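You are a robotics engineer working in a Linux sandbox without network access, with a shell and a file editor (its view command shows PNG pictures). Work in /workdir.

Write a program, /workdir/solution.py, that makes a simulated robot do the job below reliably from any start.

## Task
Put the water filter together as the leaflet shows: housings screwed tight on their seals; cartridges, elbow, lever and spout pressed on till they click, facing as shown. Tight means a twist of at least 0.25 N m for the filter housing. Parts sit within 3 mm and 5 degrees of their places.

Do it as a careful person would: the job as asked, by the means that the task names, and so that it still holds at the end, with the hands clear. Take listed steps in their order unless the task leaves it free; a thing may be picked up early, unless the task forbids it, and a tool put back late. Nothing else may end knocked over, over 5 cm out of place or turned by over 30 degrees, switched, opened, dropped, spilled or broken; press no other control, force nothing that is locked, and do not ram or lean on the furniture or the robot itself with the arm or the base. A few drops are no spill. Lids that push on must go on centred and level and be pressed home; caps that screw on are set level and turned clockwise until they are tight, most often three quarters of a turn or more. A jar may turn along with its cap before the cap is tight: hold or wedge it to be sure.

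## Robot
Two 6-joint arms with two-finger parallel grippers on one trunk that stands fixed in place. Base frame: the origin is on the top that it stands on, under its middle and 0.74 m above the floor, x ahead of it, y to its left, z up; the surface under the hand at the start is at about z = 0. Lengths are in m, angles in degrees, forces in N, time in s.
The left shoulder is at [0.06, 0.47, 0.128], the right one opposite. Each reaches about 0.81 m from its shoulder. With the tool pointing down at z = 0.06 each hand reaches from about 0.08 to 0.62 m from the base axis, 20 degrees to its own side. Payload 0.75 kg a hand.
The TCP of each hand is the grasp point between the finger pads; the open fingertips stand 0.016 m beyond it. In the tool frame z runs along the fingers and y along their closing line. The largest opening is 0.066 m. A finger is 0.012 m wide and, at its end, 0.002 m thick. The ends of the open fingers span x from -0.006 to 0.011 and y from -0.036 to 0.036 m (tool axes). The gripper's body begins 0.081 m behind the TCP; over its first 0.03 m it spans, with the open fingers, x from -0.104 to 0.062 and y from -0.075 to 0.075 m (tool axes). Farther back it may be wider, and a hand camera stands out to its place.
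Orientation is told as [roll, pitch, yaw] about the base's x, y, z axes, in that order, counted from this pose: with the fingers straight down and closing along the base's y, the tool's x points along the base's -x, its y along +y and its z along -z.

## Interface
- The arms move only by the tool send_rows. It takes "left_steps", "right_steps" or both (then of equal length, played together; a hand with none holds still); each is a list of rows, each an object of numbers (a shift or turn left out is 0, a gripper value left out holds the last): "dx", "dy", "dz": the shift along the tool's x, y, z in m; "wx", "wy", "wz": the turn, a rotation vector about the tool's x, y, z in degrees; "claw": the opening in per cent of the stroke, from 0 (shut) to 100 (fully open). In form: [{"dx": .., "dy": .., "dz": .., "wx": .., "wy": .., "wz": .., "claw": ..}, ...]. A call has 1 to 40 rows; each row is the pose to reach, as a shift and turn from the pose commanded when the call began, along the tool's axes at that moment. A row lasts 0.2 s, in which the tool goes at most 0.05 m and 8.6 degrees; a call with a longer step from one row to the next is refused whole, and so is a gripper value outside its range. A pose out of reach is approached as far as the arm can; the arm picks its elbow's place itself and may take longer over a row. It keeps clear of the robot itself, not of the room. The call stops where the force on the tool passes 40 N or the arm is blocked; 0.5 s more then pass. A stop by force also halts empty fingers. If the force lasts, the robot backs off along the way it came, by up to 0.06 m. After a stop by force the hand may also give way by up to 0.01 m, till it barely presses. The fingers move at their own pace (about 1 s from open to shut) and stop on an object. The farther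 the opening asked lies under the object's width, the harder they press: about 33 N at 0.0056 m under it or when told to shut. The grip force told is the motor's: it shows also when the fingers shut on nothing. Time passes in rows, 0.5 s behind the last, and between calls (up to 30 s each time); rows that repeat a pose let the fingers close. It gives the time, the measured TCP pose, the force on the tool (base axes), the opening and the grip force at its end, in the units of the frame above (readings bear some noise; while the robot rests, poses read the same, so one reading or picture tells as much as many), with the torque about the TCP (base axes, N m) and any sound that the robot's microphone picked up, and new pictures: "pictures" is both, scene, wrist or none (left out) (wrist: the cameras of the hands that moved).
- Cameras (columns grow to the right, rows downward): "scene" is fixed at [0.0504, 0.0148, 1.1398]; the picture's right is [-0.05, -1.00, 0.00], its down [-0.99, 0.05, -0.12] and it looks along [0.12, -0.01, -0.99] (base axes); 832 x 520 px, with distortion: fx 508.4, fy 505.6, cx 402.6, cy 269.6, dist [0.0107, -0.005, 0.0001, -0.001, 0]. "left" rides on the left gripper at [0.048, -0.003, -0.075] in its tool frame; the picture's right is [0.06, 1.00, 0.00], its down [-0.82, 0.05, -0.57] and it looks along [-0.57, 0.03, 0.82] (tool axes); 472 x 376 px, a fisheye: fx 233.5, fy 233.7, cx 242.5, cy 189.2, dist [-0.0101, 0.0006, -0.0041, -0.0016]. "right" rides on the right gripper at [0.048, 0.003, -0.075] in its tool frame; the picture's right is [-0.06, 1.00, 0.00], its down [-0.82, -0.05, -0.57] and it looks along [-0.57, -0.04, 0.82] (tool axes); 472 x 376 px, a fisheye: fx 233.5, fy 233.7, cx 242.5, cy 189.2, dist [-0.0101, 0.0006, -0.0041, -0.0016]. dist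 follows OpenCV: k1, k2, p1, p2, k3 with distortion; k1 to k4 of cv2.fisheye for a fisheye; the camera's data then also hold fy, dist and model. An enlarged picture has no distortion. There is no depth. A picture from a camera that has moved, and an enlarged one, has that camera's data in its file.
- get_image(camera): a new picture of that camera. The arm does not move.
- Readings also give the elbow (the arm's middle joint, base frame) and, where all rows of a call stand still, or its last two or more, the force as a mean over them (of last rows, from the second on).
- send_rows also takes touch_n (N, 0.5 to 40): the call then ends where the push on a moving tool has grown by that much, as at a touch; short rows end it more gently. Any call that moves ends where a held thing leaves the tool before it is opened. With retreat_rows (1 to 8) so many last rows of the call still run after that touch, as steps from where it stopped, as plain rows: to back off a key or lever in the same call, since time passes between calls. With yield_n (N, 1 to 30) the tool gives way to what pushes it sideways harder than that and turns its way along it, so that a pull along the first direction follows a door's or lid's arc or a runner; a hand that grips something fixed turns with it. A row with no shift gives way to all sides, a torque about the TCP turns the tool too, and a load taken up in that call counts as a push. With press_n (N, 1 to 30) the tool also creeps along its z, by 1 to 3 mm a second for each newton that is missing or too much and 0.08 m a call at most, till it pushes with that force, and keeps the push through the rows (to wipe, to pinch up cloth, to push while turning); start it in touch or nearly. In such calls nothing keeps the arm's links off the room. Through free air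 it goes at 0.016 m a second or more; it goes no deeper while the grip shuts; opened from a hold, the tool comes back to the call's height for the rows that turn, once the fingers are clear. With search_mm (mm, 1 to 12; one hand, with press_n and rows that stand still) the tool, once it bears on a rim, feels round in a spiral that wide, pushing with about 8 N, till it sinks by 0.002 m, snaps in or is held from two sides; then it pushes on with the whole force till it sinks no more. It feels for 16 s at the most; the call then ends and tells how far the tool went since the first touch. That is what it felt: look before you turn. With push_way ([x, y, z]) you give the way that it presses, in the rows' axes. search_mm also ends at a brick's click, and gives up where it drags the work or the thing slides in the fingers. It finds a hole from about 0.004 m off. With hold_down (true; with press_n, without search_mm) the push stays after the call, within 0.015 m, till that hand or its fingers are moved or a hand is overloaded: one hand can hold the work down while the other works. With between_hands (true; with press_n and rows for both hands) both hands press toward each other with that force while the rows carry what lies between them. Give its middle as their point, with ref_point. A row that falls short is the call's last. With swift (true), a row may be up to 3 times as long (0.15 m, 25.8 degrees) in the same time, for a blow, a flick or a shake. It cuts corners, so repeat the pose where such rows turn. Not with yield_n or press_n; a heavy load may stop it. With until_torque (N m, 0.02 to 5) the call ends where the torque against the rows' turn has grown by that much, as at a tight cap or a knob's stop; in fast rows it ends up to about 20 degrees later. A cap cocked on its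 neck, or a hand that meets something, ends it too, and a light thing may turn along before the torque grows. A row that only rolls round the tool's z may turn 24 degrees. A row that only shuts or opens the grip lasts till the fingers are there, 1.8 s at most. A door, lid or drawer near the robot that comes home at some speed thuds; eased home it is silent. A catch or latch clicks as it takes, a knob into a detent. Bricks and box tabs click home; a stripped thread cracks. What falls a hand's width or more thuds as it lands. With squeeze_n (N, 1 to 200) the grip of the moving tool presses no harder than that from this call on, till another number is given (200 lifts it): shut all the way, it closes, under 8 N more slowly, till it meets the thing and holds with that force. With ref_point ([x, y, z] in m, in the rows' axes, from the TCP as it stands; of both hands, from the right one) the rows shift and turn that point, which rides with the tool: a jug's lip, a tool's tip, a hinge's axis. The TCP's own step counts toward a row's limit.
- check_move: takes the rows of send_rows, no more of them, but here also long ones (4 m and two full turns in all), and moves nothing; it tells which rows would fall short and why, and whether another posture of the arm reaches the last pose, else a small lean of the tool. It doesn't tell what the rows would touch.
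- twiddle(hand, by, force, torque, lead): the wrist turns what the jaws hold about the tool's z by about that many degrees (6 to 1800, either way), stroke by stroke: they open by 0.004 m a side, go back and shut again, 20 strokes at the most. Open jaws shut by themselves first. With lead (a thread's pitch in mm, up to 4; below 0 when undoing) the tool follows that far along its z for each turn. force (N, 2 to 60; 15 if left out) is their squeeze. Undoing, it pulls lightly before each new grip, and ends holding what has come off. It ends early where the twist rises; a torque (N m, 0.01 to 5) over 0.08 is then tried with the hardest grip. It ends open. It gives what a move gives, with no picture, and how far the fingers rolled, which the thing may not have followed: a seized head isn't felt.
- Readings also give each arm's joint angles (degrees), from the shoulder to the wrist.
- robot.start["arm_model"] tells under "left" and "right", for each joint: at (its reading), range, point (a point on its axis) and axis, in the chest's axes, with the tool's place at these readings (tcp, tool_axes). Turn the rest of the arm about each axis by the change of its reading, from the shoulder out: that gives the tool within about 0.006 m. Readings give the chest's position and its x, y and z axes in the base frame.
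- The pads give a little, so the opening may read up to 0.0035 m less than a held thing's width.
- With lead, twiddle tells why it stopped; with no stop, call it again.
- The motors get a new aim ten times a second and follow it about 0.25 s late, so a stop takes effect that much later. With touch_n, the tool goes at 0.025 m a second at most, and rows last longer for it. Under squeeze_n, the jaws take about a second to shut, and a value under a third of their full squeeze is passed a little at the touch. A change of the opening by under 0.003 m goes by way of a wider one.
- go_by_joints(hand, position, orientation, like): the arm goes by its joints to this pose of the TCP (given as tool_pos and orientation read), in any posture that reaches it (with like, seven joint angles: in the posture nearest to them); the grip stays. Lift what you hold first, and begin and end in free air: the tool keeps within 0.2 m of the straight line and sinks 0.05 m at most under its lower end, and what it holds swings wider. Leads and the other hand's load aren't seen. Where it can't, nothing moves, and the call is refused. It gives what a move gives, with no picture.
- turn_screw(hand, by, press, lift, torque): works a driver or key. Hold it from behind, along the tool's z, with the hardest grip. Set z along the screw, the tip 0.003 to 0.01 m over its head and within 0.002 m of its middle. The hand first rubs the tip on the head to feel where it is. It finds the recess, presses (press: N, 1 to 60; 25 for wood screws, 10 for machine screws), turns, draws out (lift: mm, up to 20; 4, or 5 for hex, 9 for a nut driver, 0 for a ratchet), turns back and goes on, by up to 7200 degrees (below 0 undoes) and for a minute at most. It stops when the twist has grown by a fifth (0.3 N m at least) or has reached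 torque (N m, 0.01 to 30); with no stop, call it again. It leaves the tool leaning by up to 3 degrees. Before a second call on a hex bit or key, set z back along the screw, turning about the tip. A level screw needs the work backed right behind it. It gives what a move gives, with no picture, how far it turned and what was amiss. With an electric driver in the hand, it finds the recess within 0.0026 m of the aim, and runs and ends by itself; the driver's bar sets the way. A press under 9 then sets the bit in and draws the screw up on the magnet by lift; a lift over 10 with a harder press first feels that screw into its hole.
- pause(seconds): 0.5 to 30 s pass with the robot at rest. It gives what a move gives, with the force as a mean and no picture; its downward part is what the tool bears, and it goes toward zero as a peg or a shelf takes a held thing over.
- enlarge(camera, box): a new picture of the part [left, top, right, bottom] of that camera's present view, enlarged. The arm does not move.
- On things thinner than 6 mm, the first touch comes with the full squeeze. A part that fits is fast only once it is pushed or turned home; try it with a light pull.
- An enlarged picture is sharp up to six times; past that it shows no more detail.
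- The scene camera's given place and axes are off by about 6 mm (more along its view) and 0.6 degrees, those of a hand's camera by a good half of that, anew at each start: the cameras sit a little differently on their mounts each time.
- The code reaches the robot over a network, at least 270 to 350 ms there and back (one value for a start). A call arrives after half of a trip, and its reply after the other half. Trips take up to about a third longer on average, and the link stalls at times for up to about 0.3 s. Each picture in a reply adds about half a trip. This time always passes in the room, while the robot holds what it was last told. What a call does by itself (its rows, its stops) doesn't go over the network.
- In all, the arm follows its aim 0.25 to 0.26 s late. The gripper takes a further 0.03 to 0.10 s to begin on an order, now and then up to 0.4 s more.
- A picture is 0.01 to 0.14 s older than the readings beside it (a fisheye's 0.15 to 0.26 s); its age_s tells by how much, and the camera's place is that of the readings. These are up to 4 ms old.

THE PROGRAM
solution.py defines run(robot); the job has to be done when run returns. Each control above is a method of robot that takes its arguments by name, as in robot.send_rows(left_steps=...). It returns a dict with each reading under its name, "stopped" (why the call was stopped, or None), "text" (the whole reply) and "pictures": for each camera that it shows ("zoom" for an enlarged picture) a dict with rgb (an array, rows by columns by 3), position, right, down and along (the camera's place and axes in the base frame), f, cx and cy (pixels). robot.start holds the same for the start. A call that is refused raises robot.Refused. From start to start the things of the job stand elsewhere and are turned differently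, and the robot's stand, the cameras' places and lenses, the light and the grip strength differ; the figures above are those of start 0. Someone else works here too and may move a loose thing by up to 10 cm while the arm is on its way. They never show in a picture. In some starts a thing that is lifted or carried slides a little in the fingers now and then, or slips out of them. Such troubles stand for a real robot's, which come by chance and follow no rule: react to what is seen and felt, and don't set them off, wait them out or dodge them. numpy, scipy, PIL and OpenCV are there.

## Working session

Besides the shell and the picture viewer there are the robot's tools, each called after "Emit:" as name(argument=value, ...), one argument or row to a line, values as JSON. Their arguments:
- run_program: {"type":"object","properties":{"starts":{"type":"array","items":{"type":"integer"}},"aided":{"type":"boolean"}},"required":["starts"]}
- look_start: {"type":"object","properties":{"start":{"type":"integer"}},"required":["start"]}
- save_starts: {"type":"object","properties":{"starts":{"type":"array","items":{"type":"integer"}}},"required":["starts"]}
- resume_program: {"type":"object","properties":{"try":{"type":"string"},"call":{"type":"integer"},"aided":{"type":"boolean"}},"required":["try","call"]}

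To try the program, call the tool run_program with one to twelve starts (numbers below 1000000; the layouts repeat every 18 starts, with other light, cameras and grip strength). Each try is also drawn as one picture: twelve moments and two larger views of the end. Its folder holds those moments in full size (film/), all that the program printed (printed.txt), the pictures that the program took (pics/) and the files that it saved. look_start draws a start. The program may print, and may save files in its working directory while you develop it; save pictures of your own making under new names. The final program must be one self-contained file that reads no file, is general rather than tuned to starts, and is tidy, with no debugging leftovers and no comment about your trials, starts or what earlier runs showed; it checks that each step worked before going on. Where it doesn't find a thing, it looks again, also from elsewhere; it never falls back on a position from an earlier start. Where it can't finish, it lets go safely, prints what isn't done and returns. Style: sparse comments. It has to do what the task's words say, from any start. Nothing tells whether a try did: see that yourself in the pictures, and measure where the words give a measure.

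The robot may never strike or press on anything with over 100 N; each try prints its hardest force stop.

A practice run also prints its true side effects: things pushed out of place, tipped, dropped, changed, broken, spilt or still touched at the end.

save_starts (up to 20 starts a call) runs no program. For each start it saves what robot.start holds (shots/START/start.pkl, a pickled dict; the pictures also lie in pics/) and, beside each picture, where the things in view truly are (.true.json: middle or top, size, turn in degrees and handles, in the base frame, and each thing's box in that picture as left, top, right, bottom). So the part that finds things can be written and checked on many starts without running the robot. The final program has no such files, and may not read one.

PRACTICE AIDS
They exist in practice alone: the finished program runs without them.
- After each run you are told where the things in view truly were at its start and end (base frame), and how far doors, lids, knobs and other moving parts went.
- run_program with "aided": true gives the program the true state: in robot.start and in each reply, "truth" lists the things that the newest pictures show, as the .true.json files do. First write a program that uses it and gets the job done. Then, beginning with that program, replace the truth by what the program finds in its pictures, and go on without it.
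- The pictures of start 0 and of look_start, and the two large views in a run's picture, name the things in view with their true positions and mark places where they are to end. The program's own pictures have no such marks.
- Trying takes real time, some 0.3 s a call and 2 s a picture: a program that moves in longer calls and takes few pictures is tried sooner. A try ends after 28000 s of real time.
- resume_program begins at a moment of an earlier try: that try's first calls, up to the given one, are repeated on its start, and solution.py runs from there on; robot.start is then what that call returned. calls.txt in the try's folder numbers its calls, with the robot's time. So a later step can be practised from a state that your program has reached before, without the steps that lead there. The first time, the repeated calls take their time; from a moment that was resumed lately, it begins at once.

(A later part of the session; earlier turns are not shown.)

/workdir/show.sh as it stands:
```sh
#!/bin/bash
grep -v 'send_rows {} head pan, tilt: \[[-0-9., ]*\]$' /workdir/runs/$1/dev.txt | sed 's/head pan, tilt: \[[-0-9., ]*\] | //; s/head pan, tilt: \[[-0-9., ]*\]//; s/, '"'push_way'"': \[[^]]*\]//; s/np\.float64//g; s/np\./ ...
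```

```bash
cd /workdir && ./show.sh 014_start7 | cut -c1-220 | sed -n '9,$p' | grep -v '  sight\|  width\|send_rows {} heard' | sed 's/base [0-9./]* anchor [0-9./]* \[[^]]*\] \[[^]]*\] //' | head -120
```

```text
[24 76s] base est-true [-1.4,1.5,5.3] yaw 113.6/114 tilt 0.0/0
[24 76s] PLAN lever right True 0.07 k 54 lean 0 0 yaw -0
[47 113s]   measure ['0.88/74','0.67/141'] far [-2.8,-5.9,9.8] [-7.9,6.9,4.0] own [0.2,2.0,-0.2] [1.6,-0.7,2.6] est-true [-1.7,0.7,0.6] yaw 119.7/120 tilt 9.7/11
[54 121s]   measure ['0.85/75','0.75/141'] far [0.4,-1.3,1.3] [-0.4,0.3,0.1] own [0.1,1.0,-0.7] [0.0,-0.1,0.3] est-true [-1.9,0.9,1.0] yaw 113.8/114 tilt 0.3/1
[58 130s]   hover 0.8 [0.7,0.3,14.1] [-0.4,-0.1,-0.0]
[59 132s]   lowered [-0.5,-0.7,4.0] [-0.2,0.0,-0.3] F [1,2,3] T [-0.35,0.03,-0.02] []
[60 134s]   press 0.1 [0.2,-0.7,1.1] [-0.3,0.1,0.0] F [1,-2,6] T [-0.37,0.04,-0.07] []
[61 136s]   press 4 [0.2,-0.7,0.6] [0.2,-0.0,-0.4] F [6,11,2] T [-0.36,0.21,-0.04] []
[62 139s]   press 8 [0.2,-0.6,0.6] [-0.1,-0.0,0.1] F [-2,-13,10] T [0.35,-0.01,0.04] ['pop']
[63 140s]   press 12 [0.1,-0.6,0.6] [-0.2,0.0,0.1] F [-3,-19,15] T [0.3,0.21,0.13] ['pop']
[64 143s]   press 16 [-0.1,-0.6,0.6] [0.0,0.1,-0.1] F [4,2,27] T [-0.23,0.81,0.06] ['pop','snap']
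[67 147s]   swivel [-0.1,-0.7,0.9] [0.2,0.1,5.4] F [6,14,2] T [-0.3,0.07,-0.05] ['pop','snap','pop'] TRUE mid [73.5,-61.2,52.0] yaw 6 tilt 1
[69 149s]   swivel [-0.2,-1.1,0.9] [-0.1,0.1,-0.6] F [-1,-14,5] T [0.35,0.03,0.08] ['pop','snap','pop'] TRUE mid [72.6,-60.8,52.0] yaw 1 tilt 1
[74 155s]   check lever 0.72/218 [1.3,-0.2,-1.9] tilt 2.9 yaw 1.0 TRUE mid [72.2,-61.7,52.0] yaw 0 tilt 0
[74 155s] PLAN spout right True 0.57 k 124 lean 15 15 yaw -0
[79 169s] TROUBLE the spout is not where it was
[79 169s] PLAN first seal left True 0.93 k 1 lean 20 20 yaw -0
[97 203s]   measure ['0.94/227','0.98/442'] far [0.7,-0.5,0.2] [0.9,-0.1,-0.2] own [-0.2,0.7,-0.4] [0.1,-0.0,-0.2] est-true [-2.4,0.3,0.3] yaw 53.4/49 tilt 1.3/1
[106 214s]   measure ['0.93/226','0.96/435'] far [0.7,-0.1,0.4] [0.0,-0.0,0.3] own [-0.2,0.4,-0.3] [0.1,-0.0,-0.1] est-true [-1.8,1.4,-0.1] yaw 53.6/49 tilt 0.7/
[111 224s]   hover 0.8 [0.3,-0.1,22.2] [-0.5,0.0,0.2]
[112 227s]   lowered [0.0,0.7,7.9] [0.1,-0.1,0.0] F [-1,2,3] T [0.13,0.14,-0.03] []
[113 229s]   down [0.5,-0.7,5.8] [-0.5,-0.1,0.4] F [1,-6,12] T [0.53,-0.15,0.21]
[117 233s]   check first seal 0.93/290 [0.0,0.1,0.9] tilt 2.9 yaw -60.0 TRUE mid [-50.1,30.0,34.0] yaw -66 tilt 0
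[117 233s] PLAN sediment cartridge left True 0.54 k 4 lean 30 30 yaw -0
[135 268s]   measure ['0.87/81','0.98/70'] far [0.9,0.4,-0.2] [-0.1,-0.5,0.1] own [0.0,-0.4,0.2] [0.5,0.4,0.5] est-true [-2.0,1.2,0.6] yaw 54.3/55 tilt 0.6/1
[142 276s]   measure ['0.89/81','0.99/74'] far [-0.5,0.3,0.8] [-0.3,0.5,0.2] own [-0.1,-0.2,-0.4] [0.2,0.0,0.0] est-true [-1.9,1.3,0.1] yaw 54.7/55 tilt 0.5/1
[147 286s]   hover 1.2 [0.6,-1.0,15.6] [0.2,-0.1,-0.0]
[148 288s]   lowered [-0.1,-0.9,7.6] [-0.6,-0.0,0.3] F [7,-20,3] T [0.24,0.01,-0.13] []
[153 291s]   measure ['0.94/76','0.98/70'] far [0.2,0.6,0.2] [0.1,0.1,0.1] own [-0.1,-0.2,-0.2] [0.2,0.0,0.1] est-true [-2.2,0.8,0.6] yaw 54.8/55 tilt 0.1/0
[154 294s]   hover 0.7 [0.2,-0.6,16.1] [-0.2,0.1,0.2]
[155 296s]   lowered [0.1,-0.8,6.8] [-0.2,-0.1,0.1] F [2,-4,6] T [0.44,0.05,-0.08] []
[156 298s]   press 0.1 [-0.6,-3.0,2.9] [-0.8,0.2,0.0] F [5,-11,10] T [0.29,0.04,-0.15] []
[157 300s]   press 4 [-0.4,-1.3,2.8] [-0.3,-0.1,0.1] F [-4,8,3] T [-0.52,-0.1,0.15] []
[158 302s]   press 8 [-0.0,0.0,2.6] [-0.0,-0.1,0.1] F [-5,5,8] T [-0.26,-0.17,0.1] []
[159 304s]   press 12 [0.2,1.1,-1.6] [0.5,0.0,-0.1] F [-1,-4,16] T [0.02,-0.05,0.08] ['snap']
[164 311s]   check sediment cartridge 0.95/84 [0.6,-6.0,-4.7] tilt 4.8 yaw -56.8 TRUE mid [-50.1,30.0,98.0] yaw -59 tilt 0
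[164 311s] PLAN first housing right True 0.23 k 3 lean 15 15 yaw 0
[184 348s]   measure ['0.76/72','0.91/192'] far [-2.2,-7.4,0.0] [-2.6,0.8,-0.6] own [-0.2,1.1,0.2] [0.6,0.0,-0.1] est-true [-1.5,-0.1,-0.4] yaw -82.3/-82 tilt 2
[190 354s]   measure ['0.80/70','0.91/193'] far [0.8,0.6,0.1] [0.2,-0.4,-0.1] own [-0.0,0.4,-0.1] [0.2,-0.0,-0.1] est-true [-1.9,-0.1,-0.9] yaw -82.8/-82 tilt 0
[191 358s]   hover 0.9 [-0.4,-0.1,114.4] [-0.0,-0.0,-0.1]
[192 360s]   lowered [0.1,1.4,97.2] [0.3,-0.2,-0.2] F [3,12,6] T [-0.37,0.03,-0.08] []
[197 364s]   measure ['0.55/135','0.91/188'] far [0.0,0.0,0.0] [0.0,0.0,0.0] own [-1.1,-0.0,-0.0] [0.1,0.4,0.0] est-true [-1.7,-0.4,-0.5] yaw -83.0/-82 tilt 0.5/
[203 375s]   down 0.01 [-1.1,1.5,10.8] [0.1,0.0,-0.1] F [3,11,1] T [-0.37,0.0,-0.16] []
[204 377s]   down 0.006 [-0.9,-0.3,6.5] [0.1,0.2,-0.1] F [1,9,1] T [0.01,-0.1,-0.02] []
[205 379s]   down 0.002 [1.0,-0.1,6.5] [0.2,-0.5,0.2] F [-3,0,17] T [-0.68,0.37,-0.23] []
[210 385s]   check first housing 1.00/227 [-0.7,-1.1,6.6] tilt 0.6 yaw 163.5 TRUE mid [-50.1,30.0,117.0] yaw 164 tilt 0
[210 385s] STROKE right 4 -120.0 1.5
[227 417s]   turn 30 [1.5,1.3,1.4] [0.2,-0.4,0.4] F [1,6,11] T [-0.13,-0.17,0.04] []
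[228 420s]   turn 60 [1.3,1.2,1.4] [0.1,-0.4,0.4] F [5,12,5] T [-0.65,0.01,0.02] []
[229 423s]   turn 90 [0.9,1.5,0.7] [0.2,-0.2,0.1] F [6,14,7] T [-0.79,0.16,0.04] []
[230 426s]   turn 120 [0.9,1.6,0.6] [0.2,-0.3,0.1] F [6,13,4] T [-0.26,0.04,0.1] []
[235 432s]   check first housing 0.81/296 [-0.3,-1.0,5.9] tilt 0.2 yaw 45.1 TRUE mid [-50.1,30.0,116.0] yaw 44 tilt 0
[235 432s] STROKE right 4 -120.0 1.5
[247 455s]   turn 150 [0.1,2.4,1.6] [0.5,-0.1,0.4] F [-4,-8,2] T [0.03,0.11,0.1] []
[248 458s]   turn 180 [0.7,2.3,1.4] [0.4,-0.3,0.2] F [-2,-4,3] T [-0.09,0.13,0.11] []
[249 462s]   turn 210 [1.5,2.4,1.2] [0.3,-0.4,0.2] F [-1,0,5] T [-0.09,0.07,0.04] []
[250 465s]   turn 240 [1.8,2.1,0.8] [0.3,-0.5,0.4] F [-1,0,7] T [0.12,-0.38,0.07] []
[255 471s]   check first housing 0.90/300 [0.4,-1.0,4.9] tilt 0.2 yaw -74.0 TRUE mid [-50.1,30.0,115.0] yaw -82 tilt 0
[255 471s] STROKE right 4 -120.0 1.5
[267 491s]   turn 270 [0.8,0.9,1.8] [0.2,-0.4,0.3] F [-3,-4,4] T [0.09,0.08,0.05] []
[268 494s]   turn 300 [1.2,0.8,1.4] [0.1,-0.4,0.6] F [-2,-2,10] T [0.0,-0.02,0.06] []
[269 497s]   turn 330 [0.2,1.0,1.1] [0.2,-0.3,0.4] F [5,13,0] T [-0.55,-0.14,0.05] []
[270 500s]   turn 360 [-0.3,1.7,0.8] [0.4,-0.1,0.4] F [5,14,3] T [-0.32,-0.07,0.01] []
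[275 506s]   check first housing 0.83/299 [-0.5,-0.6,3.9] tilt 0.1 yaw 165.4 TRUE mid [-50.1,30.0,114.0] yaw 158 tilt 0
[275 506s] STROKE right 4 -120.0 1.5
[287 528s]   turn 390 [1.0,1.5,1.9] [0.3,-0.4,0.3] F [-1,-4,6] T [0.05,0.08,0.09] []
[288 531s]   turn 420 [1.1,0.7,1.5] [0.2,-0.4,0.3] F [-3,-3,6] T [0.16,-0.4,0.1] []
[289 535s]   turn 450 [0.6,1.2,1.1] [0.2,-0.3,0.2] F [6,15,6] T [-0.46,0.04,0.07] []
[290 538s]   turn 480 [0.9,1.3,0.6] [0.3,-0.4,0.3] F [5,11,0] T [-0.06,-0.16,0.05] []
[295 543s]   check first housing 0.81/296 [-0.4,-0.9,3.0] tilt 0.2 yaw 46.0 TRUE mid [-50.1,30.0,113.0] yaw 37 tilt 0
[295 543s] STROKE right 4 -120.0 1.5
[307 567s]   turn 510 [-0.1,1.7,1.9] [0.3,-0.2,0.3] F [-1,-1,7] T [-0.47,0.34,0.06] []
[308 570s]   turn 540 [0.6,2.4,1.4] [0.5,-0.2,0.3] F [-4,-7,2] T [0.44,-0.46,0.1] []
[309 574s]   turn 570 [1.1,1.7,1.1] [0.2,-0.3,0.4] F [-2,-5,3] T [0.17,-0.17,0.12] []
[310 577s]   turn 600 [1.8,2.3,1.0] [0.5,-0.6,0.4] F [5,14,-1] T [-0.22,-0.41,0.06] []
[315 583s]   check first housing 0.99/236 [6.8,-8.8,1.3] tilt 5.0 yaw -71.6 TRUE mid [-50.1,30.0,112.0] yaw -83 tilt 0
[315 583s] STROKE right 4 -120.0 1.5
[327 603s]   turn 630 [0.4,0.5,1.5] [0.1,-0.2,0.4] F [-4,-8,4] T [0.28,-0.1,0.11] []
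[328 606s]   turn 660 [0.2,0.5,1.5] [0.0,-0.2,0.5] F [1,3,14] T [-0.2,-0.03,0.1] []
[329 609s]   turn 690 [0.1,1.2,1.2] [0.2,-0.3,0.2] F [5,12,7] T [-0.59,0.17,0.04] []
[330 612s]   turn 720 [0.5,1.8,0.7] [0.4,-0.3,0.3] F [5,16,7] T [-0.76,0.3,0.03] []
[335 618s]   check first housing 0.82/304 [-0.3,-0.8,0.9] tilt 0.2 yaw 171.9 TRUE mid [-50.1,30.0,111.0] yaw 156 tilt 0
[335 618s] STROKE right 4 -120.0 1.5
[347 639s]   turn 750 [0.4,0.9,2.2] [0.1,-0.2,-0.0] F [-5,-9,3] T [0.29,-0.24,0.05] []
[348 643s]   turn 780 [0.6,0.6,1.3] [0.1,-0.3,0.4] F [1,6,19] T [-0.67,0.22,0.07] []
[349 646s]   turn 810 [0.2,0.9,1.3] [0.1,-0.3,0.1] F [5,13,7] T [-0.77,0.2,0.04] []
[350 649s]   turn 840 [0.4,1.6,1.0] [0.3,-0.2,0.4] F [5,13,0] T [0.01,-0.22,0.04] []
[355 655s]   check first housing 0.83/303 [-0.5,-0.6,0.0] tilt 0.1 yaw 49.4 TRUE mid [-50.1,30.0,110.0] yaw 37 tilt 0
[355 655s] STROKE right 4 -120.0 1.5
[370 683s]   turn 870 [-0.3,2.1,1.8] [0.4,-0.1,0.5] F [-4,-7,3] T [0.3,-0.27,0.07] []
[371 687s]   turn 900 [0.5,2.1,1.4] [0.3,-0.3,0.3] F [-4,-5,3] T [0.68,-0.25,0.09] []
[372 690s]   turn 930 [1.0,2.1,1.2] [0.2,-0.2,0.4] F [-3,-3,0] T [0.53,-0.46,0.08] []
[373 693s]   turn 960 [1.6,2.1,0.9] [0.4,-0.4,0.6] F [4,14,0] T [-0.28,-0.46,0.0] []
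[378 698s]   check first housing 0.98/241 [6.8,-7.6,-1.8] tilt 4.6 yaw -65.9 TRUE mid [-50.1,30.0,109.0] yaw -83 tilt 0
[378 698s] STROKE right 4 -120.0 1.5
[390 718s]   turn 990 [0.5,0.4,2.0] [0.0,-0.2,0.6] F [-4,-7,3] T [0.41,-0.25,0.1] []
[391 721s]   turn 1020 [-0.0,0.4,1.7] [0.0,-0.3,0.5] F [1,4,15] T [-0.3,-0.03,0.05] []
[392 724s]   turn 1050 [0.5,1.0,1.3] [0.2,-0.5,0.5] F [3,11,0] T [-0.47,-0.16,0.1] []
[393 728s]   turn 1080 [-0.1,1.7,1.0] [0.4,-0.2,1.5] F [4,11,-1] T [-0.25,0.0,0.39] []
[398 733s]   check first housing 0.84/300 [-0.4,-0.8,-2.0] tilt 0.1 yaw 179.1 TRUE mid [-50.1,30.0,108.0] yaw 158 tilt 0
[398 733s] STROKE right 4 -120.0 1.5
[410 755s]   turn 1110 [0.9,-0.3,0.5] [-0.2,-0.3,3.0] F [-2,-8,2] T [0.36,-0.02,0.78] []
[411 758s]   turn 1140 [-2.0,-2.0,-0.2] [-0.4,0.1,3.0] F [-1,0,16] T [-0.37,0.39,0.69] []
[416 764s]   check first housing 0.93/291 [0.4,-0.7,-2.0] tilt 0.2 yaw 123.5 TRUE mid [-50.1,30.0,108.0] yaw 154 tilt 0
[416 764s] PLAN second seal left True 0.76 k 2 lean 0 0 yaw 0
[434 798s]   measure ['0.85/21','0.99/462'] far [0.4,0.2,1.3] [-0.3,1.3,-0.3] own [-0.2,0.1,-0.4] [-0.3,-0.4,0.2] est-true [-0.7,1.1,-0.2] yaw 68.8/70 tilt 0.9/
[439 802s]   measure ['0.75/22','0.97/455'] far [0.1,0.2,-0.3] [0.2,0.7,-0.2] own [0.0,0.0,-0.2] [-0.3,-0.6,-0.1] est-true [-0.6,0.8,0.6] yaw 68.8/70 tilt 0.3
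[440 806s]   hover 0.4 [-0.3,-0.2,20.9] [-0.1,0.3,0.0]
[441 808s]   lowered [-0.2,-0.4,11.1] [-0.4,0.1,0.0] F [1,-2,4] T [0.3,0.14,-0.03] []
[442 810s]   down [-0.1,-0.5,3.9] [-0.3,0.1,-0.0] F [1,-2,9] T [0.1,0.21,0.0]
[446 814s]   check second seal 0.89/334 [-0.3,0.1,0.6] tilt 1.4 yaw -44.9 TRUE mid [49.3,29.5,34.0] yaw -44 tilt 0
[446 814s] PLAN carbon cartridge left True 0.23 k 5 lean 15 15 yaw -0
[471 863s]   measure ['0.98/94','0.95/248'] far [-1.2,0.3,-1.1] [-0.8,0.8,-0.8] own [0.9,-0.6,1.1] [0.2,-0.1,0.2] est-true [-1.0,1.9,-0.8] yaw -142.0/-140 tilt
[480 873s]   measure ['0.86/101','0.97/244'] far [-0.4,0.9,-2.0] [-0.1,0.1,-0.5] own [0.7,-0.3,0.9] [0.2,-0.0,0.1] est-true [-1.4,1.0,-0.4] yaw -142.3/-141 til
[482 878s]   hover 0.5 [0.5,-0.0,16.2] [-0.2,-0.1,-0.0]
[483 882s]   lowered [-0.3,-0.5,5.6] [-0.4,-0.0,0.1] F [0,-2,6] T [0.42,0.05,-0.06] []
[484 884s]   press 0.1 [-0.3,-0.7,2.9] [-0.3,-0.1,-0.1] F [-1,3,7] T [0.45,0.21,-0.05] []
[485 885s]   press 4 [-0.3,-0.9,2.0] [-0.1,0.0,0.3] F [-5,10,5] T [-0.24,-0.08,0.05] []
[486 887s]   press 8 [-0.1,-0.3,-2.5] [0.1,0.0,-0.1] F [-4,6,8] T [-0.4,-0.19,0.12] ['snap']
[491 894s]   check carbon cartridge 0.99/150 [0.5,-0.5,-1.4] tilt 1.3 yaw 103.7 TRUE mid [49.7,30.4,98.0] yaw 106 tilt 1
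```

```bash
cd /workdir && ls && wc -l src/*.py && cat build.sh show.sh && cat src/kin.py src/cam.py
```

```text
__pycache__
build.sh
dev.py
mont.py
old
pics
runs
shots
show.sh
solution.py
src
start0
sub.py
t1.py
t10.py
t2.py
t3.py
t4.py
t5.py
t6.py
t7.py
t8.py
t9.py
tmp
  199 src/arm.py
   77 src/calib.py
   61 src/cam.py
   47 src/devlib.py
   49 src/exp.py
   17 src/exp1.py
   17 src/exp2.py
   22 src/exp3.py
   54 src/exp4.py
   25 src/fake.py
  128 src/fit.py
   61 src/grasp.py
  193 src/job.py
  165 src/kin.py
   73 src/parts.py
   87 src/plan.py
  100 src/solid.py
  151 src/world.py
 1526 total
#!/bin/bash
# usage: build.sh extra modules
cd /workdir/src; out=/workdir/solution.py; : > $out
for m in kin cam solid parts fit calib arm grasp world plan find job "$@"; do [ -f $m.py ] && cat $m.py >> $out; done
python -m py_compile $out && wc -l $out
#!/bin/bash
grep -v 'send_rows {} head pan, tilt: \[[-0-9., ]*\]$' /workdir/runs/$1/dev.txt | sed 's/head pan, tilt: \[[-0-9., ]*\] | //; s/head pan, tilt: \[[-0-9., ]*\]//; s/, '"'push_way'"': \[[^]]*\]//; s/np\.float64//g; s/np\.//g; s/, /,/g'
"""Puts the water filter together: seals, elbow, lever, cartridges, housings and spout."""
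import re
from functools import lru_cache

import cv2
import numpy as np
from scipy.sparse.csgraph import dijkstra
from scipy.spatial import ConvexHull
from scipy.spatial.transform import Rotation

X, Y, Z = np.eye(3)


# ---- Geometry

def unit(v):
    return v / (np.linalg.norm(v, axis=-1, keepdims=True) + 1e-12)


def ramp(x, lo, hi):
    return np.clip((x - lo) / (hi - lo), 0, 1)


def rot(v):
    return Rotation.from_rotvec(v).as_matrix()


def rotvec(R):
    return Rotation.from_matrix(R).as_rotvec()


def spin(axis, angle):
    i, j = (axis + 1) % 3, (axis + 2) % 3
    R = np.zeros(np.shape(angle) + (3, 3))
    R[..., axis, axis] = 1
    R[..., i, i] = R[..., j, j] = np.cos(angle)
    R[..., j, i], R[..., i, j] = np.sin(angle), -np.sin(angle)
    return R


def rx(degrees):
    return spin(0, np.radians(degrees))


def ry(degrees):
    return spin(1, np.radians(degrees))


def rz(degrees):
    return spin(2, np.radians(degrees))


def pose(R=np.eye(3), p=(0, 0, 0)):
    T = np.zeros(np.broadcast_shapes(np.shape(R)[:-2], np.shape(p)[:-1]) + (4, 4))
    T[..., :3, :3], T[..., :3, 3], T[..., 3, 3] = R, p, 1
    return T


def inv(T):
    return np.linalg.inv(T)


def apply(T, p):
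    return np.asarray(p) @ T[:3, :3].T + T[:3, 3]


def raised(T, height):
    return pose(p=np.multiply.outer(height, Z)) @ T


def backed(T, distance):
    return T @ pose(p=np.multiply.outer(distance, -Z))


def nudged(T, x, about):
    R = rot(x[3:])
    return pose(R @ T[:3, :3], about + x[:3] + R @ (T[:3, 3] - about))


def gap(T, start, about):
    """The shift of a point, and the turn about it, that lead from start to T."""
    return np.r_[apply(T @ inv(start), about) - about, rotvec(T[:3, :3] @ start[:3, :3].T)]


def heading(v):
    return np.degrees(np.arctan2(v[1], v[0]))


def angle_between(a, b):
    return np.degrees(np.arccos(np.clip(np.sum(unit(a) * unit(b), -1), -1, 1)))


def spread(shift, turn, R=np.eye(3), arm=np.zeros(3)):
    """Covariance of a pose from its deviations (m, degrees) along the axes R, at the end of an arm from the pivot."""
    A = np.kron(np.eye(2), R) * np.r_[np.broadcast_to(shift, 3), np.radians(np.broadcast_to(turn, 3))]
    A[:3] += np.cross(A[3:].T, arm).T
    return A @ A.T


# ---- Arm kinematics

SHOULDER = {'left': np.array([0.06, 0.47, 0.128]), 'right': np.array([0.06, -0.47, 0.128])}
LINKS = ((2, (0, 0, 0)), (1, (0.06, 0, 0.3)), (1, (0, 0, 0.3)), (2, (0, 0, 0)), (1, (0, 0, 0.2)), (2, (0, 0, 0)))
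LIMITS = np.array([[-130, -95, 26, -162, -80, -166], [130, 63, 165, 162, 118, 166]])
DOWN = np.diag([-1.0, 1, -1])
STROKE = 0.066


def chain(side, q):
    """The frames of the six joints; the last one is the tool's."""
    R, p, frames = np.eye(3), SHOULDER[side], []
    for k, (axis, link) in enumerate(LINKS):
        R = R @ spin(axis, q[..., k])
        frames.append(pose(R, p))
        p = p + R @ link
    return frames


def tool_at(side, q):
    return chain(side, q)[-1]


def jacobian(side, q, about):
    frames = np.array(chain(side, q))
    axes = np.array([F[:3, axis] for F, (axis, _) in zip(frames, LINKS)])
    return np.c_[np.cross(axes, about - frames[:, :3, 3]), axes].T


def postures(side, T):
    """Joint angles for tool poses, with the wrist bent down and bent up; NaN out of reach."""
    w = T[..., :3, 3] - 0.2 * T[..., :3, 2] - SHOULDER[side]
    r, upper, kink = np.hypot(w[..., 0], w[..., 1]), np.hypot(0.06, 0.3), np.arctan2(0.06, 0.3)
    cos = (r * r + w[..., 2] ** 2 - upper ** 2 - 0.09) / (0.6 * upper)
    bend = np.arccos(np.where(np.abs(cos) < 1, cos, np.nan))
    waist = np.arctan2(w[..., 1], w[..., 0])
    shoulder = np.arctan2(r, w[..., 2]) - np.arctan2(0.3 * np.sin(bend), upper + 0.3 * np.cos(bend)) - kink
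    W = np.swapaxes(spin(2, waist) @ spin(1, shoulder + bend + kink), -1, -2) @ T[..., :3, :3]
    return np.stack([np.stack([waist, shoulder, bend + kink, np.arctan2(s * W[..., 1, 2], s * W[..., 0, 2]),
                               s * np.arccos(np.clip(W[..., 2, 2], -1, 1)),
                               np.arctan2(s * W[..., 2, 1], -s * W[..., 2, 0])], -1) for s in (1, -1)])


def posture_near(side, T, like):
    q = like + (postures(side, T) - like + np.pi) % (2 * np.pi) - np.pi
    far = np.abs(q - like).sum(-1)
    return np.where((far[1] < far[0])[..., None], q[1], q[0])


def strain(q):
    """A cost that grows toward the joints' limits and is infinite beyond them."""
    d = np.degrees(q)
    room = np.minimum(d - LIMITS[0], LIMITS[1] - d)
    room[..., 4] = np.minimum(room[..., 4], np.maximum(98 - d[..., 4], 120 - np.abs(d[..., 5])))
    return np.where(room.min(-1) > 0, np.sum(ramp(room, 22, 0) ** 2, -1), np.inf)


def straight(side, q, T, about=None):
    """Joint angles along the straight way from q to the tool pose T."""
    start = tool_at(side, q)
    about = start[:3, 3] if about is None else about
    way, path = gap(T, start, about), [q]
    steps = int(max(np.linalg.norm(way[:3]) / 0.008, np.linalg.norm(way[3:]) / 0.06)) + 1
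    for k in range(1, steps + 1):
        path.append(posture_near(side, nudged(start, way * k / steps, about), path[-1]))


# ---- Cameras

class View:
    """A picture in balanced colours, with the pose of its camera."""

    def __init__(self, picture, gain, side=None, reading=None, scale=1.0):
        self.rgb, self.side, self.reading = picture['rgb'], side, reading
        if scale < 1:
            self.rgb = cv2.resize(self.rgb, None, fx=scale, fy=scale, interpolation=cv2.INTER_AREA)
        self.image = self.rgb.astype(np.float32) * np.float32(gain)
        self.f, self.fy = scale * picture['f'], scale * picture.get('fy', picture['f'])
        self.centre = scale * (np.array([picture['cx'], picture['cy']]) + 0.5) - 0.5
        self.model, self.k = picture.get('model'), np.array(picture.get('dist', []), float)
        U, _, V = np.linalg.svd(np.c_[picture['right'], picture['down'], picture['along']])
        self.T = self.told = pose(U @ V, picture['position'])
        self.blockers = []

    def pixels(self, c):
        x, y, z, k = c[..., 0], c[..., 1], c[..., 2], self.k
        if self.model == 'fisheye':
            r = np.hypot(x, y) + 1e-12
            a = np.minimum(np.arctan2(r, z), 1.45)
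            s = a * (1 + a**2 * (k[0] + a**2 * (k[1] + a**2 * (k[2] + a**2 * k[3])))) / r
            x, y = x * s, y * s
        else:
            z = np.maximum(z, 1e-4)
            x, y = x / z, y / z
            if self.model:
                r2 = np.minimum(x * x + y * y, 3)
                s = 1 + r2 * (k[0] + r2 * (k[1] + r2 * k[4]))
                x, y = (x * s + 2 * k[2] * x * y + k[3] * (r2 + 2 * x * x),
                        y * s + 2 * k[3] * x * y + k[2] * (r2 + 2 * y * y))
        return np.stack([x * self.f, y * self.fy], -1) + self.centre

    def project(self, p):
        return self.pixels((np.asarray(p) - self.T[:3, 3]) @ self.T[:3, :3])

    def rays(self, uv):
        def lift(m):
            if self.model != 'fisheye':
                return np.concatenate([m, np.ones_like(m[..., :1])], -1)
            a = np.linalg.norm(m, axis=-1, keepdims=True) + 1e-12
            return np.concatenate([m * np.sin(a) / a, np.cos(a)], -1)

        m = (uv - self.centre) / [self.f, self.fy]
        for _ in range(5 if self.model else 0):
            m = m + (uv - self.pixels(lift(m))) / [self.f, self.fy]
        return unit(lift(m) @ self.T[:3, :3].T)

    def on_plane(self, uv, z):
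        d = self.rays(uv)
        return self.T[:3, 3] + d * ((z - self.T[2, 3]) / np.minimum(d[..., 2], -1e-3))[..., None]

    def shows(self, uv, margin=3):
        h, w = self.rgb.shape[:2]
        inside = np.all((uv > margin) & (uv < np.array([w, h]) - 1 - margin), -1)
        if self.model == 'fisheye':
            inside &= np.linalg.norm(uv - self.centre, axis=-1) < 1.02 * self.f
        return inside
```

```bash
cd /workdir && cat src/solid.py src/parts.py
```

```text
# ---- Models

class Solid:
    """A convex piece of a model, from corners in mm. One without a colour has no outline to fit."""

    def __init__(self, corners, colour=None):
        p = np.asarray(corners, float) / 1000
        hull = ConvexHull(p)
        eq, self.colour = hull.equations, colour
        face, k = np.divmod(np.arange(3 * len(eq)), 3)
        other = hull.neighbors.ravel()
        keep = (face < other) & (np.sum(eq[face, :3] * eq[other, :3], 1) < 1 - 1e-7)
        face, other, k = face[keep], other[keep], k[keep]
        self.a, self.b = p[hull.simplices[face, (k + 1) % 3]], p[hull.simplices[face, (k + 2) % 3]]
        self.sides = eq[face], eq[other]
        self.planes = eq[np.unique(np.round(eq, 6) + 0.0, axis=0, return_index=True)[1]]
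        self.corners = p[hull.vertices]
        self.middle, self.half = (p.min(0) + p.max(0)) / 2, np.ptp(p, axis=0) / 2
        self.radius = np.linalg.norm(p - self.middle, axis=1).max()

    def hit(self, eye, rays):
        depth = np.full(len(rays), np.inf)
        to = self.middle - eye
        near = np.flatnonzero(to @ to - (rays @ to) ** 2 < self.radius ** 2)
        if len(near):
            slope = rays[near] @ self.planes[:, :3].T
            t = -(self.planes[:, :3] @ eye + self.planes[:, 3]) / (slope + 1e-15)
            enter, leave = np.where(slope < 0, t, 0).max(1), np.where(slope < 0, np.inf, t).min(1)
            depth[near] = np.where((enter < leave) & (enter > 0), enter, np.inf)
        return depth

    def outline(self, eye, step):
        """Points, tangents and outward directions of the silhouette."""
        front, back = (side[:, :3] @ eye + side[:, 3] > 0 for side in self.sides)
        a, b = self.a[front != back], self.b[front != back]
        length = np.linalg.norm(b - a, axis=1)
        ends = np.cumsum(length)
        s = np.arange(0.5 * step, length.sum() - 1e-9, step)
        i = np.searchsorted(ends, s)
        along = (b - a)[i] / length[i, None]
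        p = b[i] - along * (ends[i] - s)[:, None]
        out = unit(np.cross(along, p - eye))
        return p, along, out * np.sign(np.sum(out * (p - self.middle), 1))[:, None]


class Model:
    def __init__(self, *solids):
        self.solids = solids
        self.corners = p = np.vstack([s.corners for s in solids])
        self.middle, self.half = (p.min(0) + p.max(0)) / 2, np.ptp(p, axis=0) / 2
        self.radius = np.linalg.norm(p - self.middle, axis=1).max()


def turned(profile, colour=None, at=(0, 0, 0), R=np.eye(3)):
    """A solid of revolution from (radius, height) pairs."""
    a = np.arange(28) * 2 * np.pi / 28
    p = np.vstack([np.c_[1.004 * r * np.cos(a), 1.004 * r * np.sin(a), h + 0 * a] for r, h in profile])
    return Solid(p @ R.T + at, colour)


def block(lo, hi, colour=None, fillet=0.0):
    signs = np.array([(i, j, k) for i in (-1, 1) for j in (-1, 1) for k in (-1, 1)])
    core = np.where(signs < 0, lo, hi) - signs * fillet
    fan = unit(np.array([v for v in np.ndindex(3, 3, 3) if max(v) == 2], float))
    return Solid(np.vstack([c + fillet * fan * s for c, s in zip(core, signs)]), colour)


def swept(sections, colour):
    return [Solid(np.vstack(pair), colour) for pair in zip(sections[:-1], sections[1:])]


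def cast(scene, eye, rays):
    """Depth and colour of the first solid that each ray meets, and its number; scene: [(model, pose)]."""
    depth, first, colours = np.full(len(rays), np.inf), np.full(len(rays), -1), []
    for model, T in scene:
        e, r = (eye - T[:3, 3]) @ T[:3, :3], rays @ T[:3, :3]
        to = model.middle - e
        if np.any(to @ to - np.maximum(r @ to, 0) ** 2 < model.radius ** 2):
            for solid in model.solids:
                d = solid.hit(e, r)
                first[d < depth] = len(colours)
                depth = np.minimum(d, depth)
                colours.append(solid.colour or '')
    return depth, np.array(colours + [''])[first], first


def distances(points, scene, cap):
    """Distance from points to the nearest solid, where it is under cap."""
    best = np.array(cap, float)
    for model, T in scene:
        p = (points - T[:3, 3]) @ T[:3, :3]
        near = np.flatnonzero((np.abs(p - model.middle) - model.half).max(1) < best)
        for solid in model.solids if len(near) else ():
            box = np.linalg.norm(np.maximum(np.abs(p[near] - solid.middle) - solid.half, 0), axis=1)
            i, box = near[box < best[near]], box[box < best[near]]
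            d = (p[i] @ solid.planes[:, :3].T + solid.planes[:, 3]).max(1)
            best[i] = np.minimum(best[i], np.where(box > 0, np.maximum(d, box), d))
    return best


def base_model():
    necks = [solid for x in (-50, 50) for solid in (turned([(24.7, 32), (24.7, 46), (23, 48)], 'white top', (x, 30, 0)),
                                                    turned([(4.7, 48), (4.7, 58), (3.7, 60)], 'blue', (x, 30, 0)))]
    top = [(sx * (104 + r * np.cos(a)), sy * (69 + r * np.sin(a)), z) for sx in (-1, 1) for sy in (-1, 1)
           for a in np.radians([0, 30, 60, 90]) for r, z in ((0.1, 32), (2, 31.65), (3.9, 30.6), (5.2, 29))]
    return Model(Solid(top, 'white top'), block([-110, -75, 10.5], [110, 75, 31.9], 'white', 6), *necks,
                 turned([(9.6, 32), (9.6, 48)], 'blue', (-72, -47, 0)),
                 turned([(11, 32), (11, 48)], None, (0, -47, 0)),
                 turned([(10, 32), (10, 38)], None, (72, -47, 0)),
                 turned([(3.3, 38), (3.3, 48), (2.1, 50)], 'brass', (72, -47, 0)))


def cartridge_model(colour):
    return Model(turned([(19, 0), (19, 13.5)], colour), turned([(18.6, 13.5), (18.6, 94)], colour),
                 turned([(19, 94), (19, 98.7), (17.7, 100)], colour))


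def spout_model():
    ring = rz(np.arange(0, 360, 30)) @ [5.05, 0, 0]
    bend = [(ring + [0, 30, 0]) @ rx(a).T + [0, -30, 130] for a in range(0, 181, 18)]
    return Model(turned([(5, 0), (6, 1.5), (6, 14)], 'chrome'), turned([(10.5, 14), (10.5, 42), (6.5, 50)], 'chrome'),
                 *swept([ring + [0, 0, 50], *bend, bend[-1] - [0, 0, 19]], 'chrome'))


def tray_model(*fittings):
    rim = [np.array([[r, 0, z] for r in (12, 16) for z in (0, 10)]) @ rz(a + b).T + rz(a) @ [119, 119, 0]
           for a in range(0, 360, 90) for b in (0, 45, 90)]
    return Model(block([-128, -128, 0], [128, 128, 4], 'grey'), *swept(rim + rim[:1], 'grey'), *fittings)


@lru_cache(8)
def hand_model(width):
    solids = [block([-27, -77, -112], [27, 77, -81]), block([-28, -25, -230], [28, 25, -112]),
              block([-104, -25, -160], [-25, 25, -108])]
    for s in (-1, 1):
        tip = [(x, y, 16) for x in (-2, 8.4) for y in (0, 0.5)]
        middle = [(x, y, -30) for x in (-15.7, 18.2) for y in (3.2, 18.8)]
        root = [(x, y, z) for x, z in ((-24, -50), (-24, -81), (33, -45), (33, -81)) for y in (3.2, 28)]
        solids += [Solid((np.array(corners) + [0, 500 * width, 0]) * [1, s, 1], colour)
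                   for corners, colour in ((tip + middle, 'black'), (middle + root, None))]
    return Model(*solids)


MODELS = {
    'base': base_model(),
    'seal': Model(*swept([np.array([[r, 0, z] for r in (25.55, 29.6) for z in (0, 3.5)]) @ rz(a).T
                          for a in range(0, 361, 15)], 'red')),
    'elbow': Model(turned([(3.1, 0), (4, 1.3), (4, 14)], 'white'), turned([(8, 14), (8, 38), (5, 42)], 'white'),
                   turned([(7.5, 0), (7.5, 22)], 'white', (0, 0, 32), ry(-90)),
                   turned([(6, 22), (6, 26)], 'blue', (0, 0, 32), ry(-90))),
    'lever': Model(turned([(11, 0), (11, 21), (9.5, 23)], 'blue'), block([-3.7, -40, 8.6], [3.7, -5, 22], 'blue', 1.2)),
    'sediment': cartridge_model('white'),
    'carbon': cartridge_model('black'),
    'housing': Model(turned([(29, 0), (29, 16)], 'blue'), turned([(28, 16), (28, 122)]),
                     turned([(28.9, 122), (28.9, 125.5), (25.5, 129)], 'blue'),
                     turned([(19.7, 129), (19.7, 142), (17.7, 144)], 'blue')),
    'spout': spout_model(),
    'seal tray': tray_model(*[block([x - 4, -110, 4], [x + 4, -40, 13]) for x in (-66, -44, 44, 66)],
                            turned([(10, 4), (10, 20)], None, (0, 96, 0))),
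    'spout tray': tray_model(turned([(12, 4), (12, 20)], None, (0, 92, 0))),
    'leaflet': Model(Solid([(x, y, z + d) for x in (-210, 210) for y, z in ((-96.5, 0), (90, 263)) for d in (0, 2)],
                           'white')),
}
RESTS = {'seal': [pose()], 'elbow': [pose(rx(a), 0.008 * Z) for a in (90, -90)], 'lever': [pose()],
         'sediment': [pose()], 'carbon': [pose()], 'housing': [pose()], 'spout': [pose(ry(a), 0.0105 * Z) for a in (90, -90)]}
BASE_MARKS = np.array([(x, y, 0.033) for x in (-0.105, 0, 0.105) for y in (-0.07, 0, 0.07) if x or y])
FOREARM = Model(block([-28, -28, -40], [28, 28, 330]))
UPPER_ARM = Model(Solid([(x + a, y, z) for a, z in ((0, -40), (40, 330)) for x in (-35, 45) for y in (-50, 50)]))
ROBOT_STAND = Model(turned([(55, 0), (55, 25)]), turned([(25, 0), (25, 1100)]),
                    *[solid for y in (-470, 470) for solid in (turned([(125, 0), (125, 22)], None, (60, y, 0)),
                                                               turned([(70, 0), (70, 160)], None, (60, y, 0)))])
```

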